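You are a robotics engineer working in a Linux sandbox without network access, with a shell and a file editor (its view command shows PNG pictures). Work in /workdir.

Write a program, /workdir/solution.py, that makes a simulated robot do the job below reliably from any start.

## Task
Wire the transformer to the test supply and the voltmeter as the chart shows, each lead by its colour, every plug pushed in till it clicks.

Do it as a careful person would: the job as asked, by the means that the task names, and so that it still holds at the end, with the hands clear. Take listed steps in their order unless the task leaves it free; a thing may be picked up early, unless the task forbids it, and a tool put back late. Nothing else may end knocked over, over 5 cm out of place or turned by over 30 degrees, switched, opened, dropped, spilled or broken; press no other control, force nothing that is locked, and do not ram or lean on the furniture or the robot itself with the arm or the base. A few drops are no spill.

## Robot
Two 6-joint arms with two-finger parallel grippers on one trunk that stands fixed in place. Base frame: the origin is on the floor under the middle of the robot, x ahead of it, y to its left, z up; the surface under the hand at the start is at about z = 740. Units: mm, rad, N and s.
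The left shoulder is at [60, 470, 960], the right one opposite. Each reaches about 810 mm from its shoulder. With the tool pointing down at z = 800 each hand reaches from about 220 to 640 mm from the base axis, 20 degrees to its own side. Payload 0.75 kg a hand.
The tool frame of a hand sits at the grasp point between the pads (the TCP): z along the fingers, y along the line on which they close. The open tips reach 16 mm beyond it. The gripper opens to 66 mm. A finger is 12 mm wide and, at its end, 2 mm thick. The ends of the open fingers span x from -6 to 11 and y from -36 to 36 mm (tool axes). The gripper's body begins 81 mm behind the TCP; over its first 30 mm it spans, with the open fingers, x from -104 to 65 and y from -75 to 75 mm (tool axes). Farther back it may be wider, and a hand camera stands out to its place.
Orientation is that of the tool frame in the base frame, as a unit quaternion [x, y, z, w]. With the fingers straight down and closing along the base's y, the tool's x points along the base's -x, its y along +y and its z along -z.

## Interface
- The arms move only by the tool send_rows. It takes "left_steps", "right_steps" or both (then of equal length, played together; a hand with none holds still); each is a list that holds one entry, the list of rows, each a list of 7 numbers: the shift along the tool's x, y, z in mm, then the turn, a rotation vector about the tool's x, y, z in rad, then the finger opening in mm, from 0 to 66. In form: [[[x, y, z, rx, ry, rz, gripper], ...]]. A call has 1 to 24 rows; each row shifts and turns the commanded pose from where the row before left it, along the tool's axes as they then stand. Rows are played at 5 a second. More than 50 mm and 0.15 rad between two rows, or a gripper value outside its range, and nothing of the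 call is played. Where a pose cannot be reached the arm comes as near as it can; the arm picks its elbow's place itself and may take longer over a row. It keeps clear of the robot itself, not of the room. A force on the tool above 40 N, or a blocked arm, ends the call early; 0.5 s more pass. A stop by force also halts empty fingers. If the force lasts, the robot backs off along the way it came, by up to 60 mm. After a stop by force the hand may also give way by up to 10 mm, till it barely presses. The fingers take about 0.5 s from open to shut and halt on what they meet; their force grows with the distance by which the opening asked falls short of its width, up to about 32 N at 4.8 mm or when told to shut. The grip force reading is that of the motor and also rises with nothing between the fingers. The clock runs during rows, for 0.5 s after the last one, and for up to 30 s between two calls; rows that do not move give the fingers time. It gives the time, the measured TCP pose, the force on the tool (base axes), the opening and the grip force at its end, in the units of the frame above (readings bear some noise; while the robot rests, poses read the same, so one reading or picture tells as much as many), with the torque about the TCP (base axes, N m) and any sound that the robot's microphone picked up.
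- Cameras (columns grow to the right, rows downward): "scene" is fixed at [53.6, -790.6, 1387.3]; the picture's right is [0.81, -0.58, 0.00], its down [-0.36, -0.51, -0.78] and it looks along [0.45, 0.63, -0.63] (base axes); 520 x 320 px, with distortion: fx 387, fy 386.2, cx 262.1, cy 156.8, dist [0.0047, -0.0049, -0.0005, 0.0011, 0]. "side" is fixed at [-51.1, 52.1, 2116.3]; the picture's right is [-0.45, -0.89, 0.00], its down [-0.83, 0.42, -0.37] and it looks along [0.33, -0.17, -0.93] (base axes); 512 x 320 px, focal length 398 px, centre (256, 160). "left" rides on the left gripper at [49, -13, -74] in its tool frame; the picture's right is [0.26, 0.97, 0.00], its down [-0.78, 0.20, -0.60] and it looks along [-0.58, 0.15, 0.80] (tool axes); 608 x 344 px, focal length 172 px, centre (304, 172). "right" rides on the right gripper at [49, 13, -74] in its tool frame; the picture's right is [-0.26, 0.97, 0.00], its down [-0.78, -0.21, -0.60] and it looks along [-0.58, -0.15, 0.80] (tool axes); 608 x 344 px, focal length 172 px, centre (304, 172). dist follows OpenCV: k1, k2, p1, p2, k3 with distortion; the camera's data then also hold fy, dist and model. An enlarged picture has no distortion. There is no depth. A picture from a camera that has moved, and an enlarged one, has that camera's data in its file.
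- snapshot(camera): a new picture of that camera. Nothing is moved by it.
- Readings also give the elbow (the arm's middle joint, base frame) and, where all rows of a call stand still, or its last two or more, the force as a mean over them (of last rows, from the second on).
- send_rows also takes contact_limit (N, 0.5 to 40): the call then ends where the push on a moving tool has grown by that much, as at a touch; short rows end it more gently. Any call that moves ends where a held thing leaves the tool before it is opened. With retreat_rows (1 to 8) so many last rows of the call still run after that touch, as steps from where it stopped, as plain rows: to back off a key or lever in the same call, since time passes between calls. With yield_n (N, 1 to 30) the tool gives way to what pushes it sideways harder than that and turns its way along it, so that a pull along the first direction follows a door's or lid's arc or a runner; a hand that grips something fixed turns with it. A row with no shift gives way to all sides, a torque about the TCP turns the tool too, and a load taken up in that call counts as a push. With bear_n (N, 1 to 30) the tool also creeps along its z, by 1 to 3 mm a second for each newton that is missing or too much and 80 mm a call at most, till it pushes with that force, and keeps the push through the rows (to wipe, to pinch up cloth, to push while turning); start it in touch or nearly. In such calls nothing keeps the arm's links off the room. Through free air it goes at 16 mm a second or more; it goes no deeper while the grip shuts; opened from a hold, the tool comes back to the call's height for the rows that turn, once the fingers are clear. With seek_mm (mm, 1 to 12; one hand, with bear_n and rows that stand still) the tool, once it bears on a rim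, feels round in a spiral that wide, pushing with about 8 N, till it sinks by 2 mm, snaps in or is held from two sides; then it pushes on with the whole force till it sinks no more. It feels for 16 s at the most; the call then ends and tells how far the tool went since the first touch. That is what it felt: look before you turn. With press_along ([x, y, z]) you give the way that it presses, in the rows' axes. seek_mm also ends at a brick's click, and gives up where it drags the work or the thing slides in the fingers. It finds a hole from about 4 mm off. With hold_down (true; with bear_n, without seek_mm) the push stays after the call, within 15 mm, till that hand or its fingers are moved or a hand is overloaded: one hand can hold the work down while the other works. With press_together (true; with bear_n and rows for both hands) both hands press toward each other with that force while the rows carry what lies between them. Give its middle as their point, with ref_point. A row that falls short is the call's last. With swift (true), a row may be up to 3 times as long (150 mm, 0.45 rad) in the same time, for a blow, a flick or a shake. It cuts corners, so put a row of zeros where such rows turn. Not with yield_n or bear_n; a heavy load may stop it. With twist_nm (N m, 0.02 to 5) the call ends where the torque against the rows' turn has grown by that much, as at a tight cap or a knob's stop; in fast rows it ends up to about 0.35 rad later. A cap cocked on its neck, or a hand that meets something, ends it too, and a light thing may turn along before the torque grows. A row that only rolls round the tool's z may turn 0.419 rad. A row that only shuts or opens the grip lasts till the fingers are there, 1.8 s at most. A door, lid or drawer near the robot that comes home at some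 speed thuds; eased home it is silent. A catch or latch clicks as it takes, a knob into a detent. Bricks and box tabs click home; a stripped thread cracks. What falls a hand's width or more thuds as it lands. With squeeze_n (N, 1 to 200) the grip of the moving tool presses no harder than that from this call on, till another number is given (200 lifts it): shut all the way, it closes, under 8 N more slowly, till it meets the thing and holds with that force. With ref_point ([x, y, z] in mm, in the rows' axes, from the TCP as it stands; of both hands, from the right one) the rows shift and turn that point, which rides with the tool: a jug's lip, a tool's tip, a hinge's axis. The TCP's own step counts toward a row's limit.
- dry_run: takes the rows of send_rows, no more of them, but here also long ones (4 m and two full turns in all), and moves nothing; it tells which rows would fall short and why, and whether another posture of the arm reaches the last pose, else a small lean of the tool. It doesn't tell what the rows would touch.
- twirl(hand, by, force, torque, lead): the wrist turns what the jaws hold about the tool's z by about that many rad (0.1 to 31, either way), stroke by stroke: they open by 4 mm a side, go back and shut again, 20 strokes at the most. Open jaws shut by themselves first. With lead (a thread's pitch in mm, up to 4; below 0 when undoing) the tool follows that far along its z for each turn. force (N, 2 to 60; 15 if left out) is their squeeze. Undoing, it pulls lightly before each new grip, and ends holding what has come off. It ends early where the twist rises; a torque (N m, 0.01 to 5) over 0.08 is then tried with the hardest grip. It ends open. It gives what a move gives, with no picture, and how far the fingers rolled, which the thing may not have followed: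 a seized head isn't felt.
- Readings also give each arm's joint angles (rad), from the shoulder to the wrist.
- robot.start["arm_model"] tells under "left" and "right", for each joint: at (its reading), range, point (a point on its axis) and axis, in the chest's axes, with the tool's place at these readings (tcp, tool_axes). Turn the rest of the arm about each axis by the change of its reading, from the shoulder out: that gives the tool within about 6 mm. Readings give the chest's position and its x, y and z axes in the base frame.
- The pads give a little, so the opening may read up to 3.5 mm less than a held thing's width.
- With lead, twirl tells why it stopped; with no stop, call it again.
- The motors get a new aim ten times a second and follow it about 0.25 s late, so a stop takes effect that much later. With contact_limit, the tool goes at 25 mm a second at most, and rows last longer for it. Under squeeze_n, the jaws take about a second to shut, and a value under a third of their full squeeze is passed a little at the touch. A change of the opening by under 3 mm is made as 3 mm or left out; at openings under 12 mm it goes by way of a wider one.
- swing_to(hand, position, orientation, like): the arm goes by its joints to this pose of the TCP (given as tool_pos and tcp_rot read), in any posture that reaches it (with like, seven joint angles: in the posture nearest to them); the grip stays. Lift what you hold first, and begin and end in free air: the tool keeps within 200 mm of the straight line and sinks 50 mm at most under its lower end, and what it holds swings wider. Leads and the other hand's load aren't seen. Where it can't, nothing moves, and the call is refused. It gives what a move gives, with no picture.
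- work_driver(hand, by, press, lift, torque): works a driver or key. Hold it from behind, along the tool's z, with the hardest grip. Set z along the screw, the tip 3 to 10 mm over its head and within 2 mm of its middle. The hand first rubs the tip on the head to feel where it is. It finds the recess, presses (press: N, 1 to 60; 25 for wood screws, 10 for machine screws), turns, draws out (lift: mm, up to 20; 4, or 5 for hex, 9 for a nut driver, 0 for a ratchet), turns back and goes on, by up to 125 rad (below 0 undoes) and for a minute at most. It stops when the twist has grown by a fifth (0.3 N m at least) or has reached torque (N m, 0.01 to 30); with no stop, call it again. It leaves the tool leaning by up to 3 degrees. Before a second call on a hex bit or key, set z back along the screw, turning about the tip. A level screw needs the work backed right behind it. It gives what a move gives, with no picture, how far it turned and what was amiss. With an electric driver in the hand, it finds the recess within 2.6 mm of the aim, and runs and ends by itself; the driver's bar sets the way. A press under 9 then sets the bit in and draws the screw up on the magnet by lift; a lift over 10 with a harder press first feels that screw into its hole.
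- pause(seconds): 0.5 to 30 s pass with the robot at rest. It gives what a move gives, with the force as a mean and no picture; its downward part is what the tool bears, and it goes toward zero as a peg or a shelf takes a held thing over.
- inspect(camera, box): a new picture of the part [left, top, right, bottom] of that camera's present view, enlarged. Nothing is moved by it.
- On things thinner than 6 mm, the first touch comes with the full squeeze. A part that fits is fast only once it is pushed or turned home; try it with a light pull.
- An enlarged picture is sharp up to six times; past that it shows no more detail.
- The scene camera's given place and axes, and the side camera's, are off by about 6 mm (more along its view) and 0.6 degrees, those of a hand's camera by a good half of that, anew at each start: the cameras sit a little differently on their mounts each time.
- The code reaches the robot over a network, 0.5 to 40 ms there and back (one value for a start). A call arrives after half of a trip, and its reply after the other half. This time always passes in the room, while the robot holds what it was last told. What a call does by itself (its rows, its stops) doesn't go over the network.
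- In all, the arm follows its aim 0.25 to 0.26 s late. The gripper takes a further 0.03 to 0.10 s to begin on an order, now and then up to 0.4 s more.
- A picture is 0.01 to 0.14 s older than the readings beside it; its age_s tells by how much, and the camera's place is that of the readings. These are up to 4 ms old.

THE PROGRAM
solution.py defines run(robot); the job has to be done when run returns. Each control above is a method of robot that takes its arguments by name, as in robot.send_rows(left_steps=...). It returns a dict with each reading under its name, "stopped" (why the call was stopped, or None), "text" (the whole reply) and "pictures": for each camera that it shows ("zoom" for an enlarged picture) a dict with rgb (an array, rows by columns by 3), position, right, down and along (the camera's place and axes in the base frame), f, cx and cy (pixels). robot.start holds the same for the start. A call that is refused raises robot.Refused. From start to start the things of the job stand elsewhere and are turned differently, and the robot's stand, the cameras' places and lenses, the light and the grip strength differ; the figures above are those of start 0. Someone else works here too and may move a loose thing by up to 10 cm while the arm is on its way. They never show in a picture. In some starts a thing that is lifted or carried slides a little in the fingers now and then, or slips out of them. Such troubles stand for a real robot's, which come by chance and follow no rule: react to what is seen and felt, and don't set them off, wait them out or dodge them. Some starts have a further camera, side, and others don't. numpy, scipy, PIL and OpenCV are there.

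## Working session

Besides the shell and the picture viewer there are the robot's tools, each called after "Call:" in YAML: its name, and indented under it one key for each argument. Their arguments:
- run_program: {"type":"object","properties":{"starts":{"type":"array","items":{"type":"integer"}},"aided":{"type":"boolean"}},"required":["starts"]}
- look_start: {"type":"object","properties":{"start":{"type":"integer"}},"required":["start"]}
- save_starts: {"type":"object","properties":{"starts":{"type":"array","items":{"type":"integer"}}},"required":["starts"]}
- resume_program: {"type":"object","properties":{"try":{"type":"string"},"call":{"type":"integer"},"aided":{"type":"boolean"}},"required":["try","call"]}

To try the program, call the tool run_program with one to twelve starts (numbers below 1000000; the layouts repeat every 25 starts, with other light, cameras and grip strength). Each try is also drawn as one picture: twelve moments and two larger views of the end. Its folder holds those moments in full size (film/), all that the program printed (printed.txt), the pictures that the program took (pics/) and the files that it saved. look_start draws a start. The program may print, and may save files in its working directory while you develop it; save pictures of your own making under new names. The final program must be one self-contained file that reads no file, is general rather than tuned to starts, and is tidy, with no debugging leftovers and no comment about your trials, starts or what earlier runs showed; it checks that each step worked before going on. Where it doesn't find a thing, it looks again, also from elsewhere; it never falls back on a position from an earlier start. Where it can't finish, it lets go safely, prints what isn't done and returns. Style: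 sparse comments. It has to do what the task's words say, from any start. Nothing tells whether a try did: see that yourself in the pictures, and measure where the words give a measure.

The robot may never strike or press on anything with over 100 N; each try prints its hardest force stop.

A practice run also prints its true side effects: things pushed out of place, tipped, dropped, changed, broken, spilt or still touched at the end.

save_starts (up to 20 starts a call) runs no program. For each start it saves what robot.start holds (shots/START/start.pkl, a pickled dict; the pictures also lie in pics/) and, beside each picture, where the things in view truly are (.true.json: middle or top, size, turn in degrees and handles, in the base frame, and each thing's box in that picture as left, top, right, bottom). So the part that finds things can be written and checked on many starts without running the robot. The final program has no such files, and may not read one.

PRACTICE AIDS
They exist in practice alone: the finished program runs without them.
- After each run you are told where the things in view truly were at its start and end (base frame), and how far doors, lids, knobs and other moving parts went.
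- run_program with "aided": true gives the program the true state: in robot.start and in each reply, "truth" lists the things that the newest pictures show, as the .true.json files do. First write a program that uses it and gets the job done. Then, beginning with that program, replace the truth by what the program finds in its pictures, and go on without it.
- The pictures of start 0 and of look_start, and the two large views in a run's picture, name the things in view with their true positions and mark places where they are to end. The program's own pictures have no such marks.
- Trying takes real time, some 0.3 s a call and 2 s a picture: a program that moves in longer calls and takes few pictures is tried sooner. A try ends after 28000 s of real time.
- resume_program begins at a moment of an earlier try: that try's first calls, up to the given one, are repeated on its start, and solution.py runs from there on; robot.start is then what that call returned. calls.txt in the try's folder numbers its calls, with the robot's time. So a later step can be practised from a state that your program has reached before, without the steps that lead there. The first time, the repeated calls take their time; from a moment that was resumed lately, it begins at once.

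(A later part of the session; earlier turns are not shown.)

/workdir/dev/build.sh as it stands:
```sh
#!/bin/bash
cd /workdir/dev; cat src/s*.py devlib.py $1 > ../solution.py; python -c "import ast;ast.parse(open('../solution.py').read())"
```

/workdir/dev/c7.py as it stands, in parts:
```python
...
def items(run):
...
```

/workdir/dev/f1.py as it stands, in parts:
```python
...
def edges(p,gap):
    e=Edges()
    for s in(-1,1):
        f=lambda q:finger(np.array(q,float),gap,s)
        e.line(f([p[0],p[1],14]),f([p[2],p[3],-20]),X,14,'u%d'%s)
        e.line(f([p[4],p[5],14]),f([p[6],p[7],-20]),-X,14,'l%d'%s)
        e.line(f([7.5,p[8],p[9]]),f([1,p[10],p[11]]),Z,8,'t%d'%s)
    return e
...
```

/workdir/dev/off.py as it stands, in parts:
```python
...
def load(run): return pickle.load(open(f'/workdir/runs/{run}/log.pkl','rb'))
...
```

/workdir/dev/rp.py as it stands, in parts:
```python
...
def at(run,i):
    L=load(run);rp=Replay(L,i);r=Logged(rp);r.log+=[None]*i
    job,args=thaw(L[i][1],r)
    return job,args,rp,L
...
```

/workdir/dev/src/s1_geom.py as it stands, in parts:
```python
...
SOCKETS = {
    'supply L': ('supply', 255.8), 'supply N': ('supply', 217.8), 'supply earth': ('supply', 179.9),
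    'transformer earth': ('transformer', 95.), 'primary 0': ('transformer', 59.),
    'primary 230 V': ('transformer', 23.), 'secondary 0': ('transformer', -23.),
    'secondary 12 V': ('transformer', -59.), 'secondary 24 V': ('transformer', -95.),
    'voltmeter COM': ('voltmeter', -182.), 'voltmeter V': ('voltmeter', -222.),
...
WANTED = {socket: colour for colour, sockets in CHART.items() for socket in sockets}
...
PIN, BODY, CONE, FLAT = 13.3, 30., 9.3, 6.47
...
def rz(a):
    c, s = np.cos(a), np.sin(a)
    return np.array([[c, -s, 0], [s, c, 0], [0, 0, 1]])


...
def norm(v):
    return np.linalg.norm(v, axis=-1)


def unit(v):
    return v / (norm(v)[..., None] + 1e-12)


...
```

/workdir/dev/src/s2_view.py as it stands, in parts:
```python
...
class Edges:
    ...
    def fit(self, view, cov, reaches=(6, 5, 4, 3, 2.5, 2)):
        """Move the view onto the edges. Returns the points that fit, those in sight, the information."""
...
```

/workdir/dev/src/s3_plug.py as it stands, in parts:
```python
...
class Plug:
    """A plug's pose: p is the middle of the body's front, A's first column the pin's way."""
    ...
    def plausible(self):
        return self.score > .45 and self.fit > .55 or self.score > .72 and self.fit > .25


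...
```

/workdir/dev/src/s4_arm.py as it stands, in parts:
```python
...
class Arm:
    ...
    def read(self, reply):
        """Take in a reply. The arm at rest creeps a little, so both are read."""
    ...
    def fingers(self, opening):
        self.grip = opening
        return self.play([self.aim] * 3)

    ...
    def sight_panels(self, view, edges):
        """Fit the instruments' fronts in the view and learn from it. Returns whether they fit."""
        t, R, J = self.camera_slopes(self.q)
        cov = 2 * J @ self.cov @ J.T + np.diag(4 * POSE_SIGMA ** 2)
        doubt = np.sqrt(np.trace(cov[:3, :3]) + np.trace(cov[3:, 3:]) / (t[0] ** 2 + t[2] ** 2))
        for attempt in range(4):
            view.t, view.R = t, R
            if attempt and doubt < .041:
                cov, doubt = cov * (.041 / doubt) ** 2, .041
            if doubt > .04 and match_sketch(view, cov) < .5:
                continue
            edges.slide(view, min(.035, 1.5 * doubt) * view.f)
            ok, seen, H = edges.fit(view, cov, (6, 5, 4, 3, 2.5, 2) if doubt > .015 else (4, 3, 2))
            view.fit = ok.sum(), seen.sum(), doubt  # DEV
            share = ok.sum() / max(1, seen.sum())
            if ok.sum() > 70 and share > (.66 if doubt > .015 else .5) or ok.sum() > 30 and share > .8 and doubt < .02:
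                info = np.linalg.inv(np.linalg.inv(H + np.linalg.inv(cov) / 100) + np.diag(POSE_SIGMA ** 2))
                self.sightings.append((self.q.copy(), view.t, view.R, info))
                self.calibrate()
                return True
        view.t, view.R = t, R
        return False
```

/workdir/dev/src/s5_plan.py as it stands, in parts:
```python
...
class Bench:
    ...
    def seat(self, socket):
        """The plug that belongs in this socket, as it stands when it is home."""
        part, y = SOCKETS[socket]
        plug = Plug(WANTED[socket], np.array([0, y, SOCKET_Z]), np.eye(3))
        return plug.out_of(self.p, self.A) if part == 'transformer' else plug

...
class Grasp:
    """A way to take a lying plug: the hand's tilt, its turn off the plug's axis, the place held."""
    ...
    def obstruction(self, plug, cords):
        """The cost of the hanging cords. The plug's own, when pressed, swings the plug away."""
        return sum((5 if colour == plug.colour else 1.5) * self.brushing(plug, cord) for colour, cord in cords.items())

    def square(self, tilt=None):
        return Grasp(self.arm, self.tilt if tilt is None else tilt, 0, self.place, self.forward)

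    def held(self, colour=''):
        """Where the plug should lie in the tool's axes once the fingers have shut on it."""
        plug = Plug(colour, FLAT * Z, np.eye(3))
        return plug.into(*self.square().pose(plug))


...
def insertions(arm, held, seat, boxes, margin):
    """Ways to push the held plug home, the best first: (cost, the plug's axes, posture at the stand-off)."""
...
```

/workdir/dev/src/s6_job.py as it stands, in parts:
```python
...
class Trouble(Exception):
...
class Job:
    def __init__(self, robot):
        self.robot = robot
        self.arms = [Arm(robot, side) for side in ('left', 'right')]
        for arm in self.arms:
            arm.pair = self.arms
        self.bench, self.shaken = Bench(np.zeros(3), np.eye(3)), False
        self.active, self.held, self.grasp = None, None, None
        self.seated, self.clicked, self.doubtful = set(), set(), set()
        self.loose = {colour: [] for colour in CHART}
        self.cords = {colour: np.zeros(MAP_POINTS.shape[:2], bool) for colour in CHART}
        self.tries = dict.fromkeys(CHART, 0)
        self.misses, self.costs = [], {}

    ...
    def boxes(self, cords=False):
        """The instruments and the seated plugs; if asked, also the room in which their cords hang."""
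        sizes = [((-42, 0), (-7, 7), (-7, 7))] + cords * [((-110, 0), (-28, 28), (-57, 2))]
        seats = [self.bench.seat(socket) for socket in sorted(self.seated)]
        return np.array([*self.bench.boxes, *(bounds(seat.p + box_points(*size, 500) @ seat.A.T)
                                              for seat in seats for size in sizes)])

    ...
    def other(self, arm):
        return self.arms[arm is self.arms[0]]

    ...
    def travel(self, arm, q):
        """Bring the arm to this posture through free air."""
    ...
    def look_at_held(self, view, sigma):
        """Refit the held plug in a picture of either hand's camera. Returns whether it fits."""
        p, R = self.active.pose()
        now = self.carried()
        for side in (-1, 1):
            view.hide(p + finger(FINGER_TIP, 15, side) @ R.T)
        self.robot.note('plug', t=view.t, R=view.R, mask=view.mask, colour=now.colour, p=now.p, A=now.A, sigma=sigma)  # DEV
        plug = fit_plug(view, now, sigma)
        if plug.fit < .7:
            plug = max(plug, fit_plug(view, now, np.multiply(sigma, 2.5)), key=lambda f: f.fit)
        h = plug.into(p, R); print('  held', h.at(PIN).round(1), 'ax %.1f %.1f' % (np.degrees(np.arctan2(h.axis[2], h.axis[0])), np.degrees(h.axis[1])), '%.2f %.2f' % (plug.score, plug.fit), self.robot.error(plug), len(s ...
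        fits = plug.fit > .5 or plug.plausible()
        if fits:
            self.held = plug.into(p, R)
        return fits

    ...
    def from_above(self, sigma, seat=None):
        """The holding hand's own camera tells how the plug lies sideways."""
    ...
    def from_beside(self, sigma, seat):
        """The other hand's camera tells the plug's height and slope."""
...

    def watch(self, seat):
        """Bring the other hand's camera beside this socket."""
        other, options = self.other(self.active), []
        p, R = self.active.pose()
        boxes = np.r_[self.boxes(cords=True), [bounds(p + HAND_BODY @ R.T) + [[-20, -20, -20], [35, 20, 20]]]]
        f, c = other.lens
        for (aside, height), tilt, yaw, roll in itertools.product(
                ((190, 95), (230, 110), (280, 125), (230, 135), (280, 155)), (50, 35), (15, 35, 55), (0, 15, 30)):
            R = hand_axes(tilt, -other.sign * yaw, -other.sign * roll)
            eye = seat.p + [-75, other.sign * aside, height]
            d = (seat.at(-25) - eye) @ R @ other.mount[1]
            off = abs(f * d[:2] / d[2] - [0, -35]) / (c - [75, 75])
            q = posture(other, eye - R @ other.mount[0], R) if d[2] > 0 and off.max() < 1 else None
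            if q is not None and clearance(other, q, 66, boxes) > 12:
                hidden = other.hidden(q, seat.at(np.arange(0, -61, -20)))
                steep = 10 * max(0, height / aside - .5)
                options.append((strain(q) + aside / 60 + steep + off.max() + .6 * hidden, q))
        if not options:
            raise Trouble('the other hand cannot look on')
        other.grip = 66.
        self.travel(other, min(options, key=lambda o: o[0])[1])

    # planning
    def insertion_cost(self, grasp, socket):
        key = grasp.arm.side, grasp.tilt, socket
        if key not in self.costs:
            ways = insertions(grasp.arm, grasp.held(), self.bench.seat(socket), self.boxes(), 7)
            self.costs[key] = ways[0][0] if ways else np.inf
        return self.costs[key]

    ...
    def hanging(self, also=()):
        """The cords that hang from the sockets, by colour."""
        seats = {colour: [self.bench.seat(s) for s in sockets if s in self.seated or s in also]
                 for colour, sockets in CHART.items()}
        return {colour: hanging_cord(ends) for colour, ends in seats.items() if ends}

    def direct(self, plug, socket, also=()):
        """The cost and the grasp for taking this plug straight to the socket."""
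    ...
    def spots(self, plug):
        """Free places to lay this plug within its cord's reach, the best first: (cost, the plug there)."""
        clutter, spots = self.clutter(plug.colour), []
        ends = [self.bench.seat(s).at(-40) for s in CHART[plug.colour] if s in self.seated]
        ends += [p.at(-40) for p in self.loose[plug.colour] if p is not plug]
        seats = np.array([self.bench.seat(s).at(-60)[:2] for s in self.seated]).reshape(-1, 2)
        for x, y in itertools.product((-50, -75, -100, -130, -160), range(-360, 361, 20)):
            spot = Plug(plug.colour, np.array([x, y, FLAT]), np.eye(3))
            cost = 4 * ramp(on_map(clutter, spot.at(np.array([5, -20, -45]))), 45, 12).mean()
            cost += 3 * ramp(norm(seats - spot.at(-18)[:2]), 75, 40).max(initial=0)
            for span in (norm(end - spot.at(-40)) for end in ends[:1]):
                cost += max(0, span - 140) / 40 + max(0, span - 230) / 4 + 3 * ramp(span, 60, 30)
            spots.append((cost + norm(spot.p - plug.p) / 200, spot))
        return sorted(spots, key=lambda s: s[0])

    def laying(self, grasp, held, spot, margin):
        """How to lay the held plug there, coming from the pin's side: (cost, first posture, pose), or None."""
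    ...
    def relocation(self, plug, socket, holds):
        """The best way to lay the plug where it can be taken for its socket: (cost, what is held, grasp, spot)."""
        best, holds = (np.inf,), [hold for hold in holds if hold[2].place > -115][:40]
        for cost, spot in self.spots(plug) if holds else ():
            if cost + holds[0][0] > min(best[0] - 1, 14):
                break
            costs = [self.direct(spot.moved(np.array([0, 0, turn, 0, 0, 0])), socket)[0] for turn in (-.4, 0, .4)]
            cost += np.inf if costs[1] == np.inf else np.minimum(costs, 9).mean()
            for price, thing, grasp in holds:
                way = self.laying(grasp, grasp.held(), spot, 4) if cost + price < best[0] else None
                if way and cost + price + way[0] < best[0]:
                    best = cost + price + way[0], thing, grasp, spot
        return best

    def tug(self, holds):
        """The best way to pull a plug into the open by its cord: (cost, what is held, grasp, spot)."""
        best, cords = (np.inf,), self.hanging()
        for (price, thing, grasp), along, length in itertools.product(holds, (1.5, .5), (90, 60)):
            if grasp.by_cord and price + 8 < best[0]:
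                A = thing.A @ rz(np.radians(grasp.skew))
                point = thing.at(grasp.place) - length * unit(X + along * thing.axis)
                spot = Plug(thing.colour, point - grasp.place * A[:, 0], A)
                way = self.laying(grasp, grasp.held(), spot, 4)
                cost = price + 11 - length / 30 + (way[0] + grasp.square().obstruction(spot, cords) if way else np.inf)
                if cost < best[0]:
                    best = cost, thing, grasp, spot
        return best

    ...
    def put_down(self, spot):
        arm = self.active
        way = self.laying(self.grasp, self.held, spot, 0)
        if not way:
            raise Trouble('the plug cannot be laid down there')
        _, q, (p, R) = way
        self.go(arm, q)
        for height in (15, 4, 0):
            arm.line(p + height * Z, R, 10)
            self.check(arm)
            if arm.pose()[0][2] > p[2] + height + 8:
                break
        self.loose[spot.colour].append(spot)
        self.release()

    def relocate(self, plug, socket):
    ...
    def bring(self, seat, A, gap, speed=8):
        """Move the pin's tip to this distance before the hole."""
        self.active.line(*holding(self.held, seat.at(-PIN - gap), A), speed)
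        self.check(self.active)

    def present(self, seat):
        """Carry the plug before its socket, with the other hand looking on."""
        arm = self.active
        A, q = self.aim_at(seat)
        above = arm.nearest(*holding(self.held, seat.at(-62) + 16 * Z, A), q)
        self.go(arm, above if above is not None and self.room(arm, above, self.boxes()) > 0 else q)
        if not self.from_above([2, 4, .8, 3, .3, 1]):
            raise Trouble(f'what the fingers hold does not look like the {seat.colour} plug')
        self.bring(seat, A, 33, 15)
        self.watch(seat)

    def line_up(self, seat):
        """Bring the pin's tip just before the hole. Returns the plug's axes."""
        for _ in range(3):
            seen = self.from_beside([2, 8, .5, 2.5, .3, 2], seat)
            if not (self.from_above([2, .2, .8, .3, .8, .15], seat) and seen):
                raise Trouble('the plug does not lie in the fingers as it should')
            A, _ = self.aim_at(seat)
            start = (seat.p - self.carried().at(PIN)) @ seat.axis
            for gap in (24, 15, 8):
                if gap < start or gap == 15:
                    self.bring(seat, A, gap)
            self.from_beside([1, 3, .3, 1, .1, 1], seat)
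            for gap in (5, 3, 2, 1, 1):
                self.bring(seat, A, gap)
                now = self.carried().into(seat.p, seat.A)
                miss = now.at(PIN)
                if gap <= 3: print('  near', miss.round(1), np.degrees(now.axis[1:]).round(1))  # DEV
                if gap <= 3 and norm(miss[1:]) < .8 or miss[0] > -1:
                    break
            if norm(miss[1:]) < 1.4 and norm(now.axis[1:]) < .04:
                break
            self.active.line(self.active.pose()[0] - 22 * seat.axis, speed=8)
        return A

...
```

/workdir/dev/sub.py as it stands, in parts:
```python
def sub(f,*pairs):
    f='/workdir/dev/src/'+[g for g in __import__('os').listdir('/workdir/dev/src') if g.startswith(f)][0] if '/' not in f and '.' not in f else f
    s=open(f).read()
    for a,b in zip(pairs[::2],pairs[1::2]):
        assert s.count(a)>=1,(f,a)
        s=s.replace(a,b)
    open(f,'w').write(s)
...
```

```bash
cd /workdir/dev; cat sub.py; cat > g3.py <<'E'
from sub import *
sub('s6',"        fits = plug.fit > .5 or plug.plausible()\n","        fits = plug.fit > .25 and plug.fit + plug.score > .9\n")
sub('s4',"""        for attempt in range(4):""","""        for attempt in range(5):""",
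"""            ok, seen, H = edges.fit(view, cov, (6, 5, 4, 3, 2.5, 2) if doubt > .015 else (4, 3, 2))
""","""            reaches = attempt % 2 * (12, 9) + (6, 5, 4, 3, 2.5, 2) if doubt > .015 else (4, 3, 2)
            ok, seen, H = edges.fit(view, cov, reaches)
""","ok.sum() > 30 and share > .8 and doubt < .02","ok.sum() > 22 and share > .8 and doubt < .02")
sub('s6','''    def watch(self, seat):
        """Bring the other hand's camera beside this socket."""''','''    def watch(self, seat, back=75):
        """Bring the other hand's camera beside this socket, so far back from the panel."""''',
"seat.p + [-75, other.sign * aside, height]","seat.p + [-back, other.sign * aside, height]",
'''        if not options:
            raise Trouble('the other hand cannot look on')
        other.grip = 66.
        self.travel(other, min(options, key=lambda o: o[0])[1])
''','''        if options:
            other.grip = 66.
            self.travel(other, min(options, key=lambda o: o[0])[1])
        return bool(options)
''',
'''        self.bring(seat, A, 33, 15)
        self.watch(seat)
''','''        self.bring(seat, A, 33, 15)
        if not any(self.watch(seat, back) for back in (75, 105, 50)):
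            raise Trouble('the other hand cannot look on')

    def locate(self, seat):
        """See with both cameras how the plug lies in the fingers. Where the side view is poor, take another."""
        for back in (None, 105, 50, 85):
            if back is None or self.watch(seat, back):
                seen = self.from_beside([2, 8, .5, 2.5, .3, 2], seat)
                if not self.from_above([2, .2, .8, .3, .8, .15], seat):
                    break
                if seen:
                    return
                print('  another view')  # DEV
        raise Trouble('the plug is not seen to lie in the fingers as it should')
''',
'''            seen = self.from_beside([2, 8, .5, 2.5, .3, 2], seat)
            if not (self.from_above([2, .2, .8, .3, .8, .15], seat) and seen):
                raise Trouble('the plug does not lie in the fingers as it should')
''','''            self.locate(seat)
''',
'''            ways = insertions(grasp.arm, grasp.held(), self.bench.seat(socket), self.boxes(), 7)
            self.costs[key] = ways[0][0] if ways else np.inf
''','''            self.costs[key] = np.inf
            for margin, price in ((4, 1.5), (7, 0)):
                for cost, _, _ in insertions(grasp.arm, grasp.held(), self.bench.seat(socket), self.boxes(), margin):
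                    self.costs[key] = min(self.costs[key], cost + price)
''')
E
python g3.py; cat > g1.py <<'E'
exec(open('rp.py').read())
job,args,rp,L=at('028_start36',575)
job.costs={}
for a in job.arms:
    for tilt in (20,25,30,35,40):
        print(a.side,tilt,[ '%.1f'%job.insertion_cost(Grasp(a,tilt),s) for s in WANTED])
p=Plug('blue',np.array([-60,293,FLAT]),rz(.15))
c,g=job.direct(p,'primary 0');print(c,g and (g.arm.side,g.tilt,g.skew))
E
python g1.py
```

```text
def sub(f,*pairs):
    f='/workdir/dev/src/'+[g for g in __import__('os').listdir('/workdir/dev/src') if g.startswith(f)][0] if '/' not in f and '.' not in f else f
    s=open(f).read()
    for a,b in zip(pairs[::2],pairs[1::2]):
        assert s.count(a)>=1,(f,a)
        s=s.replace(a,b)
    open(f,'w').write(s)
def between(f,a,b,new):
    f='/workdir/dev/src/'+[g for g in __import__('os').listdir('/workdir/dev/src') if g.startswith(f)][0]
    s=open(f).read();i=s.index(a);j=s.index(b,i) if b else len(s)
    open(f,'w').write(s[:i]+new+s[j:])
left 20 ['inf', 'inf', 'inf', 'inf', 'inf', 'inf', 'inf', 'inf', 'inf', 'inf']
left 25 ['inf', 'inf', 'inf', 'inf', 'inf', 'inf', 'inf', 'inf', 'inf', 'inf']
left 30 ['inf', 'inf', 'inf', '5.0', 'inf', 'inf', 'inf', 'inf', 'inf', 'inf']
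left 35 ['inf', 'inf', 'inf', '4.5', 'inf', 'inf', 'inf', 'inf', 'inf', 'inf']
left 40 ['inf', 'inf', 'inf', '3.4', 'inf', 'inf', 'inf', 'inf', 'inf', 'inf']
right 20 ['inf', 'inf', 'inf', '2.2', 'inf', 'inf', 'inf', '0.0', 'inf', '0.0']
right 25 ['inf', 'inf', 'inf', '1.7', 'inf', 'inf', '1.2', '0.0', '1.8', '0.0']
right 30 ['inf', 'inf', 'inf', '1.5', 'inf', 'inf', '0.9', '0.0', '1.2', '0.0']
right 35 ['inf', 'inf', 'inf', '1.3', 'inf', 'inf', '0.1', '0.0', '0.2', '0.0']
right 40 ['inf', 'inf', 'inf', '1.2', 'inf', 'inf', '0.1', '0.0', '0.1', '0.0']
5.015608990201075 ('left', 30, 0)
```

```bash
cd /workdir/dev; cat lay.py | head -20; ls ../shots | tr '\n' ' '; cat > g4.py <<'E'
exec(open('rp.py').read())
import json
O={}
for k in range(25):
    fs=glob.glob(f'../shots/{k}/**/*.true.json',recursive=True)
    for f in fs:
        T=json.load(open(f));T=T if isinstance(T,list) else T.get('things',T)
        for t in T:
            if 'transf' in t['name']: O[k]=np.array(t['centre'][:2])+[-68,-3.5]
print({k:tuple(v.round()) for k,v in O.items()})
E
python g4.py
```

```text
exec(open('off.py').read())
import json
def layout(s):
    T={}
    for f in glob.glob(f'/workdir/shots/{s}/pics/*.true.json'):
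        for t in json.load(open(f))['things']: T[(t['name'],tuple(np.round(t['centre'])))]=t
    T=list(T.values());tr=[t for t in T if 'transf' in t['name']][0];o=np.array(tr['centre'])+[-68,-3.5,0];o[2]=740
    out={c:[] for c in CHART}
    for t in T:
        if t['name'].endswith('plug'):
            A=rz(np.radians(t['yaw']+90));out[t['name'].split()[0]].append(Plug(t['name'].split()[0],np.array(t['centre'])-o+13.2*A[:,0],A))
    return out,o
if __name__=='__main__':
  C=dict(brown=(20,70,140),blue=(255,60,0),green=(0,170,0),black=(0,0,0),red=(0,0,255));ims=[]
  for s in range(25):
    im=np.full((150,420,3),235,np.uint8);px=lambda P:(int(210-P[1]*.45),int(12-P[0]*.45))
    lay,o=layout(s)
    for c,(a,b) in CHART.items():
        y0,y1=SOCKETS[a][1],SOCKETS[b][1];u=np.linspace(0,np.pi,40)
        cord=np.c_[-40-np.sqrt(21000-.25*(y1-y0)**2)*np.sin(u)**.6,y0+(y1-y0)*(1-np.cos(u))/2]
0 1 10 11 12 13 14 15 16 17 18 19 2 20 21 22 23 24 3 4 5 6 7 8 9 {0: (np.float64(519.0), np.float64(-104.0)), 1: (np.float64(519.0), np.float64(-54.0)), 2: (np.float64(519.0), np.float64(-54.0)), 3: (np.float64(519.0), np.float64(46.0)), 4: (np.float64(519.0), np.float64(-54.0)), 5: (np.float64(519.0), np.float64(-54.0)), 6: (np.float64(519.0), np.float64(46.0)), 7: (np.float64(519.0), np.float64(-54.0)), 8: (np.float64(519.0), np.float64(-4.0)), 9: (np.float64(519.0), np.float64(-54.0)), 10: (np.float64(519.0), np.float64(-54.0)), 11: (np.float64(519.0), np.float64(-104.0)), 12: (np.float64(519.0), np.float64(46.0)), 13: (np.float64(519.0), np.float64(-104.0)), 14: (np.float64(519.0), np.float64(-54.0)), 15: (np.float64(519.0), np.float64(46.0)), 16: (np.float64(519.0), np.float64(-104.0)), 17: (np.float64(519.0), np.float64(46.0)), 18: (np.float64(519.0), np.float64(-54.0)), 19: (np.float64(519.0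), np.float64(-54.0)), 20: (np.float64(519.0), np.float64(-104.0)), 21: (np.float64(519.0), np.float64(-54.0)), 22: (np.float64(469.0), np.float64(46.0)), 23: (np.float64(519.0), np.float64(-54.0)), 24: (np.float64(519.0), np.float64(-54.0))}
```

```bash
cd /workdir/dev; cat > g5.py <<'E'
exec(open('rp.py').read())
job,args,rp,L=at('028_start36',575)
print(list(SOCKETS))
for o in ((519,-104),(519,-54),(519,-4),(519,46),(469,46)):
  for a in job.arms:
    a.cal[:6]=0;a.cal[6:9]=-o[0],-o[1],-740;row=[]
    for s in SOCKETS:
        if s not in WANTED: continue
        job.seated=set(WANTED)-{s};job.costs={}
        row.append('%4.1f'%min(job.insertion_cost(Grasp(a,t),s) for t in (20,25,30,35)))
    print(o,a.side[0],*row)
E
python g5.py
```

```text
['supply L', 'supply N', 'supply earth', 'transformer earth', 'primary 0', 'primary 230 V', 'secondary 0', 'secondary 12 V', 'secondary 24 V', 'voltmeter COM', 'voltmeter V']
(519, -104) l  0.3  0.7  0.8  0.9  4.6  inf  inf  inf  inf  inf
(519, -104) r  inf  inf  4.7  2.2  1.3  0.6  0.0  0.0  0.3  0.9
(519, -54) l  0.3  0.7  0.8  0.6  2.4  3.9  4.4  inf  inf  inf
(519, -54) r  inf  inf  inf  4.3  3.0  0.7  0.0  0.0  0.3  0.7
(519, -4) l  0.4  0.7  0.8  0.5  1.2  1.9  1.6  3.8  inf  inf
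(519, -4) r  inf  inf  inf  inf  5.2  1.4  0.3  0.0  0.3  0.5
(519, 46) l  0.5  0.7  0.8  0.5  0.9  1.0  0.4  1.5  inf  inf
(519, 46) r  inf  inf  inf  inf  inf  3.7  0.9  0.1  0.3  0.3
(469, 46) l  0.6  0.7  0.8  0.6  0.9  0.8  0.1  0.8  4.2  inf
(469, 46) r  inf  inf  inf  inf  inf  2.1  0.5  0.0  0.3  0.3
```

```bash
cd /workdir/runs; ls 028_start56; ls | wc -l; grep -il "someone\|moved by" */*.txt | head; grep -h "not where it was" */printed.txt | sort | uniq -c; grep "transformer at" 02[4-8]*/printed.txt | cut -c1-80
```

```text
calls.txt
film
film.png
log.pkl
pics
printed.txt
solution.py
48
      1 TROUBLE the black plug is not where it was 885
      1 TROUBLE the black plug is not where it was 896
      1 TROUBLE the green plug is not where it was 224
      1 TROUBLE the green plug is not where it was 350
      1 TROUBLE the green plug is not where it was 580
      1 TROUBLE the green plug is not where it was 592
      1 TROUBLE the green plug is not where it was 604
      1 TROUBLE the green plug is not where it was 616
      1 TROUBLE the green plug is not where it was 628
      1 TROUBLE the green plug is not where it was 640
      1 TROUBLE the red plug is not where it was 1782
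      1 TROUBLE the red plug is not where it was 1900
      1 TROUBLE the red plug is not where it was 2020
      1 TROUBLE the red plug is not where it was 2134
024_start4/printed.txt:  transformer at [-0.61 -0.28  0.  ] -0.0
027_start25/printed.txt:  transformer at [-0.14  0.2   0.  ] 0.0
027_start32/printed.txt:  transformer at [ 1.77 -0.28  0.  ] -0.2
027_start46/printed.txt:  transformer at [-0.36 -1.03  0.  ] -0.1
028_start27/printed.txt:  transformer at [-0.45 -1.12  0.  ] -0.1
028_start36/printed.txt:  transformer at [-1.32 -0.35  0.  ] -0.1
028_start36/printed.txt:  transformer at [-1.05  0.24  0.  ] -0.0
028_start39/printed.txt:  transformer at [-0.01 -0.3   0.  ] 0.0
028_start43/printed.txt:  transformer at [-0.39 -0.39  0.  ] -0.1
```

```bash
cd /workdir/runs; for f in 02[4-8]_*/printed.txt; do grep -E "^(brown|blue|green|red|black) |^ relocate" $f | grep -B1 -A1 "^ relocate" | sed "s/^/${f:9:2} /" | tr -s ' ' | tr -d "'" | cut -c1-110; done | grep -v "^36"
```

```text
24 green [-40. 51. 8.] -77 c0.2 -> supply earth None t 237.0 7
24 relocate 9.0 left 30 45 True -109.3 [-54.17 145.68 9.03] -82 -> [-50. 180. 6.47] 18
24 green [-51. 118. 6.] -26 c0.0 -> supply earth (left, 30, 0) t 277.8 44
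25 blue [-117. 350. 7.] 59 c0.0 -> primary 0 None t 365.9 554
25 relocate 8.5 left 15 0 True -18 [-119.24 345.66 7.26] 59 -> [-130. 200. 6.47] 563
25 blue [-129. 278. 7.] 54 c0.0 -> primary 0 None t 401.7 589
25 relocate 6.9 left 15 0 True -18 [-131.95 273.59 6.62] 54 -> [-130. 140. 6.47] 598
25 blue [-123. 237. 7.] 29 c0.2 -> primary 0 (right, 35, 16) t 436.4 624
25 relocate 10.5 left 0 0 True -89.3 [-190.64 201.12 7.52] 40 -> [-130. 140. 6.47] 633
25 blue [-144. 156. 8.] 1 c0.0 -> primary 0 (right, 25, 24) t 471.5 659
25 --
25 black [-214. -212. 6.] 38 c0.0 -> voltmeter COM None t 631.0 914
25 relocate 3.4 right 0 -20 True -8 [-209.82 -209.03 6.39] 38 -> [ -75. -300. 6.47] 926
25 black [-144. -270. 6.] 59 c0.0 -> voltmeter COM (right, 30, 0) t 672.9 957
32 green [-50. -55. 6.] -28 c0.0 -> supply earth None t 104.3 163
32 relocate 2.6 right 30 0 True -18 [-53.92 -52.83 6.14] -28 -> [-100. 40. 6.47] 172
32 green [-103. 30. 9.] -25 c0.0 -> supply earth (left, 30, 0) t 136.8 198
40 green [-97. 31. 7.] 34 c0.0 -> transformer earth (left, 30, -8) t 293.9 462
40 relocate 2.8 left 15 0 True -49.3 [-127.53 11.72 6.48] 24 -> [-130. 0. 6.47] 471
40 green [-123. 12. 6.] 18 c0.0 -> transformer earth (left, 30, 0) t 326.9 499
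44 green [-92. 10. 7.] 26 c0.2 -> transformer earth None t 386.0 645
44 relocate 3.1 right 15 0 True -18 [-96.7 7.54 6.65] 26 -> [-130. 20. 6.47] 655
44 green [-140. 22. 8.] 21 c1.0 -> transformer earth (left, 25, -24) t 427.0 684
41 blue [-137. 312. 7.] 48 c0.0 -> primary 0 None t 343.4 525
41 relocate 9.5 left 15 0 True -18 [-139.99 308.06 6.95] 48 -> [-130. 140. 6.47] 534
41 blue [-134. 135. 7.] -48 c1.0 -> primary 0 None t 379.9 560
41 relocate 13.5 left 15 20 True -18 [-137.23 139.06 7.66] -48 -> [-160. 80. 6.47] 571
41 blue [-168. 83. 7.] -55 c0.0 -> primary 0 (right, 25, 24) t 421.5 597
43 green [-63. -60. 6.] -35 c0.0 -> supply earth None t 382.7 566
43 relocate 6.2 right 30 0 True -18 [-67.44 -56.78 6.44] -35 -> [-100. 0. 6.47] 575
43 green [-112. -11. 7.] -41 c0.0 -> supply earth (left, 30, 0) t 417.0 601
56 black [-165. -215. 7.] -13 c0.0 -> voltmeter COM None t 489.8 751
56 relocate 2.7 right 15 0 True -18 [-169.48 -213.53 6.5 ] -13 -> [-100. -280. 6.47] 760
56 red [ -62. -176. 7.] 27 c0.2 -> voltmeter V (right, 30, -16) t 524.0 788sed: -e expression #1, char 8: unknown option to 's'
```

```bash
cd /workdir/dev; cat > g3.py <<'E'
from sub import *
sub('s6',"self.misses, self.costs = [], {}","self.misses, self.laid, self.costs = [], [], {}",
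"""            spots.append((cost + norm(spot.p - plug.p) / 200, spot))
""","""            cost += 3 * sum(old.colour == plug.colour and norm(old.p - spot.p) < 35 for old in self.laid)
            spots.append((cost + norm(spot.p - plug.p) / 200, spot))
""",
"""        self.loose[spot.colour].append(spot)
""","""        self.loose[spot.colour].append(spot)
        self.laid.append(spot)
""",
"""        best, cords = (np.inf,), self.hanging()
        for (price, thing, grasp), along, length in itertools.product(holds, (1.5, .5), (90, 60)):
            if grasp.by_cord and price + 8 < best[0]:
                A = thing.A @ rz(np.radians(grasp.skew))
                point = thing.at(grasp.place) - length * unit(X + along * thing.axis)
                spot = Plug(thing.colour, point - grasp.place * A[:, 0], A)
                way = self.laying(grasp, grasp.held(), spot, 4)
                cost = price + 11 - length / 30 + (way[0] + grasp.square().obstruction(spot, cords) if way else np.inf)
""","""        best, cords = (np.inf,), self.hanging()
        base = 12 if any(price < 4 and not grasp.by_cord for price, _, grasp in holds) else 8
        for (price, thing, grasp), along, length in itertools.product(holds, (1.5, .5), (90, 60)):
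            point = thing.at(grasp.place) - length * unit(X + along * thing.axis)
            if grasp.by_cord and price + base < best[0] and point[0] > -235:
                A = thing.A @ rz(np.radians(grasp.skew))
                spot = Plug(thing.colour, point - grasp.place * A[:, 0], A)
                way = self.laying(grasp, grasp.held(), spot, 4)
                cost = price + base + (90 - length) / 30 + (way[0] if way else np.inf)
                cost += grasp.square().obstruction(spot, cords)
""",
"min(best[0] - 1, 14)","min(best[0] - 1, 16)")
E
python g3.py; ./build.sh
```

```text
(no output)
```

Call:
run_program:
  starts: [61,50,66,38,45,51]
  aided: true

```text
start 61: the program ran to its end; ended at 700 s after 690 calls; force stops 1, the hardest at 40 N; side effects: none; picture: runs/029_start61/film.png
truly, at the start (base frame, mm): brown lead middle [304.0, -19.0, 744.0]; brown plug middle [390.0, 63.0, 746.0], turned -64.0 degrees; brown plug middle [408.0, -7.0, 747.0], turned -62.0 degrees; blue lead middle [365.0, 197.0, 743.0]; blue plug middle [477.0, 185.0, 746.0], turned -115.0 degrees; blue plug middle [446.0, 120.0, 746.0], turned -115.0 degrees; green lead middle [329.0, -111.0, 744.0]; green plug middle [437.0, -81.0, 746.0], turned -94.0 degrees; green plug middle [434.0, -152.0, 746.0], turned -92.0 degrees; black lead middle [291.0, -446.0, 743.0]; black plug middle [372.0, -369.0, 746.0], turned -65.0 degrees; black plug middle [402.0, -434.0, 746.0], turned -65.0 degrees; red lead middle [338.0, -219.0, 743.0]; red plug middle [449.0, -202.0, 746.0], turned -100.0 degrees; red plug middle [437.0, -273.0, 746.0], turned -100.0 degrees; rewound transformer middle [587.0, -100.0, 792.0], turned -90.0 degrees
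truly, at the end (base frame, mm): brown lead middle [420.0, 36.0, 768.0]; brown plug middle [507.0, 153.0, 788.0], turned -89.0 degrees; brown plug middle [507.0, -80.0, 788.0], turned -91.0 degrees; blue lead middle [427.0, 36.0, 764.0]; blue plug middle [506.0, -44.0, 788.0], turned -90.0 degrees; blue plug middle [507.0, 115.0, 788.0], turned -90.0 degrees; green lead middle [415.0, 41.0, 770.0]; green plug middle [506.0, -8.0, 788.0], turned -91.0 degrees; green plug middle [506.0, 76.0, 788.0], turned -88.0 degrees; black lead middle [418.0, -209.0, 783.0]; black plug middle [506.0, -285.0, 788.0], turned -91.0 degrees; black plug middle [507.0, -126.0, 788.0], turned -89.0 degrees; red lead middle [406.0, -261.0, 765.0]; red plug middle [506.0, -198.0, 788.0], turned -90.0 degrees; red plug middle [506.0, -325.0, 788.0], turned -90.0 degrees

start 50: the program ran to its end; ended at 1145 s after 1061 calls; force stops 0; side effects: none; picture: runs/029_start50/film.png
truly, at the start (base frame, mm): brown lead middle [295.0, 93.0, 744.0]; brown plug middle [407.0, 96.0, 747.0], turned -107.0 degrees; brown plug middle [386.0, 28.0, 746.0], turned -107.0 degrees; blue lead middle [329.0, 166.0, 744.0]; blue plug middle [403.0, 250.0, 746.0], turned -60.0 degrees; blue plug middle [439.0, 188.0, 746.0], turned -61.0 degrees; green lead middle [328.0, -96.0, 743.0]; green plug middle [428.0, -45.0, 746.0], turned -82.0 degrees; green plug middle [438.0, -116.0, 746.0], turned -82.0 degrees; black lead middle [246.0, -409.0, 743.0]; black plug middle [307.0, -315.0, 746.0], turned -52.0 degrees; black plug middle [351.0, -372.0, 746.0], turned -52.0 degrees; red lead middle [364.0, -274.0, 743.0]; red plug middle [471.0, -248.0, 746.0], turned -92.0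 degrees; red plug middle [469.0, -320.0, 746.0], turned -92.0 degrees; rewound transformer middle [587.0, -100.0, 792.0], turned -90.0 degrees
truly, at the end (base frame, mm): brown lead middle [428.0, 28.0, 762.0]; brown plug middle [507.0, 153.0, 788.0], turned -90.0 degrees; brown plug middle [507.0, -80.0, 788.0], turned -91.0 degrees; blue lead middle [420.0, 39.0, 771.0]; blue plug middle [506.0, -44.0, 788.0], turned -91.0 degrees; blue plug middle [507.0, 115.0, 788.0], turned -89.0 degrees; green lead middle [420.0, 42.0, 772.0]; green plug middle [507.0, -8.0, 788.0], turned -90.0 degrees; green plug middle [507.0, 77.0, 788.0], turned -89.0 degrees; black lead middle [407.0, -205.0, 768.0]; black plug middle [506.0, -126.0, 788.0], turned -91.0 degrees; black plug middle [507.0, -285.0, 788.0], turned -90.0 degrees; red lead middle [406.0, -257.0, 765.0]; red plug middle [507.0, -198.0, 788.0], turned -90.0 degrees; red plug middle [506.0, -325.0, 788.0], turned -90.0 degrees

start 66: the program ran to its end; ended at 660 s after 666 calls; force stops 0; side effects: none; picture: runs/029_start66/film.png
truly, at the start (base frame, mm): brown lead middle [323.0, -24.0, 743.0]; brown plug middle [407.0, 50.0, 746.0], turned -68.0 degrees; brown plug middle [435.0, -17.0, 746.0], turned -68.0 degrees; blue lead middle [246.0, 164.0, 743.0]; blue plug middle [355.0, 190.0, 746.0], turned -95.0 degrees; blue plug middle [348.0, 118.0, 746.0], turned -95.0 degrees; green lead middle [304.0, -132.0, 743.0]; green plug middle [393.0, -65.0, 746.0], turned -70.0 degrees; green plug middle [417.0, -132.0, 746.0], turned -74.0 degrees; black lead middle [283.0, -353.0, 743.0]; black plug middle [395.0, -359.0, 746.0], turned -112.0 degrees; black plug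 middle [368.0, -426.0, 746.0], turned -112.0 degrees; red lead middle [355.0, -229.0, 743.0]; red plug middle [468.0, -232.0, 746.0], turned -111.0 degrees; red plug middle [442.0, -299.0, 746.0], turned -111.0 degrees; rewound transformer middle [587.0, -100.0, 792.0], turned -90.0 degrees
truly, at the end (base frame, mm): brown lead middle [421.0, 37.0, 764.0]; brown plug middle [507.0, 153.0, 788.0], turned -89.0 degrees; brown plug middle [507.0, -80.0, 788.0], turned -91.0 degrees; blue lead middle [426.0, 33.0, 772.0]; blue plug middle [507.0, -44.0, 788.0], turned -91.0 degrees; blue plug middle [507.0, 115.0, 788.0], turned -89.0 degrees; green lead middle [418.0, 41.0, 767.0]; green plug middle [507.0, -8.0, 788.0], turned -90.0 degrees; green plug middle [506.0, 77.0, 788.0], turned -89.0 degrees; black lead middle [419.0, -206.0, 784.0]; black plug middle [507.0, -285.0, 788.0], turned -91.0 degrees; black plug middle [507.0, -126.0, 788.0], turned -90.0 degrees; red lead middle [406.0, -260.0, 764.0]; red plug middle [507.0, -198.0, 788.0], turned -90.0 degrees; red plug middle [506.0, -325.0, 788.0], turned -91.0 degrees

start 38: the program ran to its end; ended at 624 s after 615 calls; force stops 0; side effects: none; picture: runs/029_start38/film.png
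truly, at the start (base frame, mm): brown lead middle [350.0, 30.0, 743.0]; brown plug middle [444.0, 91.0, 746.0], turned -76.0 degrees; brown plug middle [461.0, 21.0, 746.0], turned -76.0 degrees; blue lead middle [353.0, 159.0, 743.0]; blue plug middle [443.0, 227.0, 746.0], turned -72.0 degrees; blue plug middle [465.0, 158.0, 746.0], turned -72.0 degrees; green lead middle [326.0, -130.0, 743.0]; green plug middle [423.0, -74.0, 746.0], turned -79.0 degrees; green plug middle [437.0, -145.0, 746.0], turned -79.0 degrees; black lead middle [392.0, -495.0, 743.0]; black plug middle [466.0, -410.0, 746.0], turned -60.0 degrees; black plug middle [502.0, -472.0, 746.0], turned -60.0 degrees; red lead middle [319.0, -250.0, 743.0]; red plug middle [428.0, -222.0, 746.0], turned -94.0 degrees; red plug middle [422.0, -294.0, 746.0], turned -94.0 degrees; rewound transformer middle [587.0, -100.0, 792.0], turned -90.0 degrees
truly, at the end (base frame, mm): brown lead middle [423.0, 40.0, 763.0]; brown plug middle [506.0, 153.0, 788.0], turned -89.0 degrees; brown plug middle [506.0, -80.0, 788.0], turned -91.0 degrees; blue lead middle [450.0, 14.0, 768.0]; blue plug middle [507.0, -44.0, 788.0], turned -91.0 degrees; blue plug middle [506.0, 115.0, 788.0], turned -90.0 degrees; green lead middle [419.0, 50.0, 768.0]; green plug middle [507.0, -8.0, 788.0], turned -90.0 degrees; green plug middle [507.0, 76.0, 788.0], turned -88.0 degrees; black lead middle [419.0, -208.0, 782.0]; black plug middle [507.0, -285.0, 788.0], turned -91.0 degrees; black plug middle [507.0, -126.0, 788.0], turned -90.0 degrees; red lead middle [406.0, -261.0, 765.0]; red plug middle [507.0, -198.0, 788.0], turned -90.0 degrees; red plug middle [507.0, -325.0, 788.0], turned -90.0 degrees

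start 45: the program ran to its end; ended at 747 s after 736 calls; force stops 0; side effects: none; picture: runs/029_start45/film.png
truly, at the start (base frame, mm): brown lead middle [334.0, 13.0, 743.0]; brown plug middle [440.0, 51.0, 746.0], turned -89.0 degrees; brown plug middle [441.0, -21.0, 746.0], turned -89.0 degrees; blue lead middle [315.0, 113.0, 743.0]; blue plug middle [407.0, 177.0, 746.0], turned -74.0 degrees; blue plug middle [427.0, 108.0, 746.0], turned -74.0 degrees; green lead middle [348.0, -91.0, 743.0]; green plug middle [460.0, -92.0, 746.0], turned -110.0 degrees; green plug middle [436.0, -160.0, 746.0], turned -110.0 degrees; black lead middle [259.0, -326.0, 744.0]; black plug middle [376.0, -311.0, 747.0], turned -100.0 degrees; black plug middle [348.0, -392.0, 746.0], turned -108.0 degrees; red lead middle [356.0, -288.0, 743.0]; red plug middle [468.0, -275.0, 746.0], turned -102.0 degrees; red plug middle [452.0, -346.0, 746.0], turned -100.0 degrees; rewound transformer middle [587.0, -100.0, 792.0], turned -90.0 degrees
truly, at the end (base frame, mm): brown lead middle [420.0, 37.0, 767.0]; brown plug middle [507.0, 153.0, 788.0], turned -89.0 degrees; brown plug middle [507.0, -80.0, 788.0], turned -91.0 degrees; blue lead middle [439.0, 75.0, 784.0]; blue plug middle [506.0, -44.0, 788.0], turned -91.0 degrees; blue plug middle [506.0, 115.0, 788.0], turned -90.0 degrees; green lead middle [417.0, 66.0, 792.0]; green plug middle [507.0, -8.0, 788.0], turned -90.0 degrees; green plug middle [507.0, 77.0, 788.0], turned -90.0 degrees; black lead middle [430.0, -198.0, 770.0]; black plug middle [507.0, -285.0, 788.0], turned -91.0 degrees; black plug middle [507.0, -126.0, 788.0], turned -89.0 degrees; red lead middle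 [406.0, -261.0, 765.0]; red plug middle [507.0, -198.0, 788.0], turned -90.0 degrees; red plug middle [506.0, -325.0, 788.0], turned -90.0 degrees

start 51: the program ran to its end; ended at 761 s after 730 calls; force stops 0; side effects: none; picture: runs/029_start51/film.png
truly, at the start (base frame, mm): brown lead middle [350.0, 126.0, 743.0]; brown plug middle [461.0, 143.0, 746.0], turned -100.0 degrees; brown plug middle [448.0, 72.0, 746.0], turned -100.0 degrees; blue lead middle [355.0, 242.0, 743.0]; blue plug middle [452.0, 298.0, 746.0], turned -79.0 degrees; blue plug middle [466.0, 227.0, 746.0], turned -79.0 degrees; green lead middle [293.0, -39.0, 743.0]; green plug middle [403.0, 20.0, 746.0], turned -71.0 degrees; green plug middle [392.0, -65.0, 746.0], turned -81.0 degrees; black lead middle [312.0, -355.0, 743.0]; black plug middle [395.0, -278.0, 746.0], turned -66.0 degrees; black plug middle [424.0, -344.0, 746.0], turned -66.0 degrees; red lead middle [309.0, -137.0, 743.0]; red plug middle [412.0, -109.0, 746.0], turned -94.0 degrees; red plug middle [418.0, -177.0, 746.0], turned -94.0 degrees; rewound transformer middle [587.0, -50.0, 792.0], turned -90.0 degrees
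truly, at the end (base frame, mm): brown lead middle [421.0, 86.0, 763.0]; brown plug middle [506.0, 203.0, 788.0], turned -89.0 degrees; brown plug middle [507.0, -30.0, 788.0], turned -91.0 degrees; blue lead middle [421.0, 87.0, 778.0]; blue plug middle [507.0, 6.0, 788.0], turned -91.0 degrees; blue plug middle [506.0, 165.0, 788.0], turned -89.0 degrees; green lead middle [416.0, 92.0, 769.0]; green plug middle [507.0, 42.0, 788.0], turned -91.0 degrees; green plug middle [506.0, 127.0, 788.0], turned -90.0 degrees; black lead middle [426.0, -150.0, 771.0]; black plug middle [507.0, -235.0, 788.0], turned -91.0 degrees; black plug middle [507.0, -76.0, 788.0], turned -89.0 degrees; red lead middle [406.0, -211.0, 765.0]; red plug middle [507.0, -148.0, 787.0], turned -90.0 degrees; red plug middle [507.0, -275.0, 788.0], turned -90.0 degrees
```

```bash
cd /workdir/dev; ./t.sh 029_start61 029_start50 029_start66 029_start38 029_start45 029_start51
```

```text
== 029_start61
brown [-126. 164. 8.] 50 c0.7 -> supply L (left, 30, -24) t 210.0 330
 STOP 346 stopped in row 7 (left hand): the force on the tool passed its limit at 40 N
setback: the lead or the hand caught on something
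 at 347
 transformer at [-0.88 -0.35 0. ] -0.1
black [-148. -266. 6.] 24 c0.0 -> voltmeter COM (right, 30, 24) t 561.9 875
 go room 5 need 8 [ 0.66 0.33 2.17 -1. 0.44 -1.61]
black [ -90. -318. 6.] -36 c0.0 -> secondary 0 (right, 30, 0) t 624.3 959
 SHORT 1040 time: 676.1
left_tool_pos: [403.4, 131.3, 859.1]
left_tcp_rot: [0.923, -0.126, 0.29, 0.219]
left_force: [9.2, -8.1, -8.3]
left_moment: [-0.28, -0.24, -0.13]
left_finger_gap: 65.9
left_grasp_force: 0.1
left_joint angles: [0.777, 0.302, 0.0, 2.105, -0.312, -0.009, -2.321]
left_elbow: [164.1, 368.2, 12
done: all ten plugs clicked home
time 700.0 691.9
 n 18 19 14 28 19 22 26 23 19 22 F 24 26 27 30 22 29 31 23 22 28
== 029_start50
green [-80. -6. 7.] -22 c0.0 -> supply earth (right, 30, 0) t 218.5 340
 push True @433 n29 last 27:15.1,1.7,0.3,35 maxF 35 E[1.6 0.9 0.2] y1 p0/0
 transformer at [-0.79 -0.47 0. ] 0.1
black [-214. -213. 6.] 38 c0.0 -> voltmeter COM None t 521.0 806
 relocate 3.3 right 0 -20 True -8 [-209.6 -209.72 5.93] 38 -> [ -75. -300. 6.47] 816
black [-120. -283. 8.] -87 c0.0 -> secondary 0 (right, 25, 0) t 624.4 931
 SHORT 950 time: 650.5
left_tool_pos: [399.0, 137.6, 876.0]
left_tcp_rot: [0.921, -0.133, 0.297, 0.215]
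left_force: [-7.8, 8.6, 3.6]
left_moment: [0.4, 0.19, 0.02]
left_finger_gap: 65.9
left_grasp_force: 0.0
left_joint angles: [0.778, 0.241, 0.0, 2.131, -0.333, 0.019, -2.32]
left_elbow: [151.9, 379.0, 1236.9]
 stand secondary 0 None None None 1014
REOPEN secondary 0 None
 stand supply earth None None None 1023
REOPEN supply earth None
 stand supply earth None None None 1029
setback: no loose green plug is to be seen
 at 1116
 stand secondary 0 None None None 1120
setback: no loose black plug is to be seen
 at 1162
setback: no loose green plug is to be seen
 at 1249
setback: no loose green plug is to be seen
 at 1338
setback: no loose black plug is to be seen
 at 1391
setback: no loose black plug is to be seen
 at 1435
 sight left False 48 80 [0. 0. 0.]
 stand supply L None None None 1453
REOPEN supply L None
 sight left False 40 71 [0. 0. 0.]
 stand supply L None None None 1457
setback: no loose brown plug is to be seen
 at 1526
setback: no loose brown plug is to be seen
 at 1600
setback: no loose brown plug is to be seen
 at 1671
not done: the brown plug is not seen to be home in supply L
not done: the green plug is not seen to be home in supply earth
not done: the black plug is not seen to be home in secondary 0
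time 1114.3 1144.8
 n 16 24 21 29 19 17 18 13 18 18 F 23 33 29 35 25 28 23 21 23 24
== 029_start66
black [-144. -317. 7.] -58 c0.0 -> secondary 0 (right, 30, 0) t 584.6 936
done: all ten plugs clicked home
time 660.3 652.5
 n 20 20 19 21 23 21 23 22 29 22 F 29 25 31 32 31 31 29 25 30 24
== 029_start38
green [-79. -32. 6.] -30 c0.0 -> supply earth (right, 30, 0) t 331.5 526
 push True @597 n19 last 12:15.3,0.0,0.4,15 maxF 29 E[ 0.8 -0.5 0.5] y-1 p-0/1
 transformer at [-0.08 -0.97 0. ] 0.1
black [ -27. -349. 6.] -30 c0.0 -> secondary 0 (right, 30, 0) t 549.3 856
done: all ten plugs clicked home
time 623.7 615.7
 n 17 22 17 22 23 19 21 17 16 20 F 22 24 29 22 28 29 28 22 23 27
== 029_start45
green [-82. -52. 6.] -38 c0.0 -> supply earth (right, 30, 0) t 222.2 353
 push False @451 n32 last 35:12.3,-0.8,-0.2,29 maxF 38 E[-0.2 -1.5 -1.3] y0 p0/2
setback: the plug did not click into supply earth
 at 457
 transformer at [ 0.84 -0.48 0. ] -0.0
 stand supply earth [-2.4 -0.2 0.2] 1.00 0.82 E[-1.6 -0.1 0.3] y-0 p-0/-1 466
 stand supply earth [-2.3 -0.2 0.3] 1.00 0.82 E[-1.5 -0.1 0.3] y-1 p-0/-1 469
brown [-79. 154. 7.] 24 c1.0 -> supply L (left, 30, -8) t 415.7 663
 sight right False 7 66 [0. 0. 0.]
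 sight left False 10 12 [0. 0. 0.]
 another view
 sight left False 16 16 [0. 0. 0.]
 transformer at [ 0.03 -0.22 0. ] -0.0
red [ -53. -173. 6.] -13 c0.6 -> secondary 24 V (right, 30, 0) t 663.4 1019
done: all ten plugs clicked home
time 747.4 739.1
 n 21 15 23 32 13 19 19 14 20 21 17 F 27 33 28 38 17 24 22 21 26 23 18
== 029_start51
green [-118. -11. 7.] -42 c0.0 -> supply earth (left, 30, 0) t 218.5 361
 transformer at [-0.28 -0.56 0. ] -0.1
red [-109. -59. 7.] 37 c1.0 -> secondary 24 V (right, 20, 0) t 540.1 861
 stand secondary 0 None None None 935
REOPEN secondary 0 None
 stand secondary 0 None None None 951
setback: no loose black plug is to be seen
 at 998
black [-142. -88. 6.] -162 c0.5 -> secondary 0 None t 648.8 1005
 relocate 5.0 right 0 35 True -8 [-146.42 -89.64 6.17] -162 -> [ -50. -300. 6.47] 1014
setback: the black plug is not where it was
 at 1018
setback: no loose black plug is to be seen
 at 1068
setback: no loose black plug is to be seen
 at 1121
not done: the black plug is not seen to be home in secondary 0
time 761.2 753.9
 n 17 21 24 25 18 16 21 18 15 13 F 18 25 33 29 19 30 22 34 19 20
```

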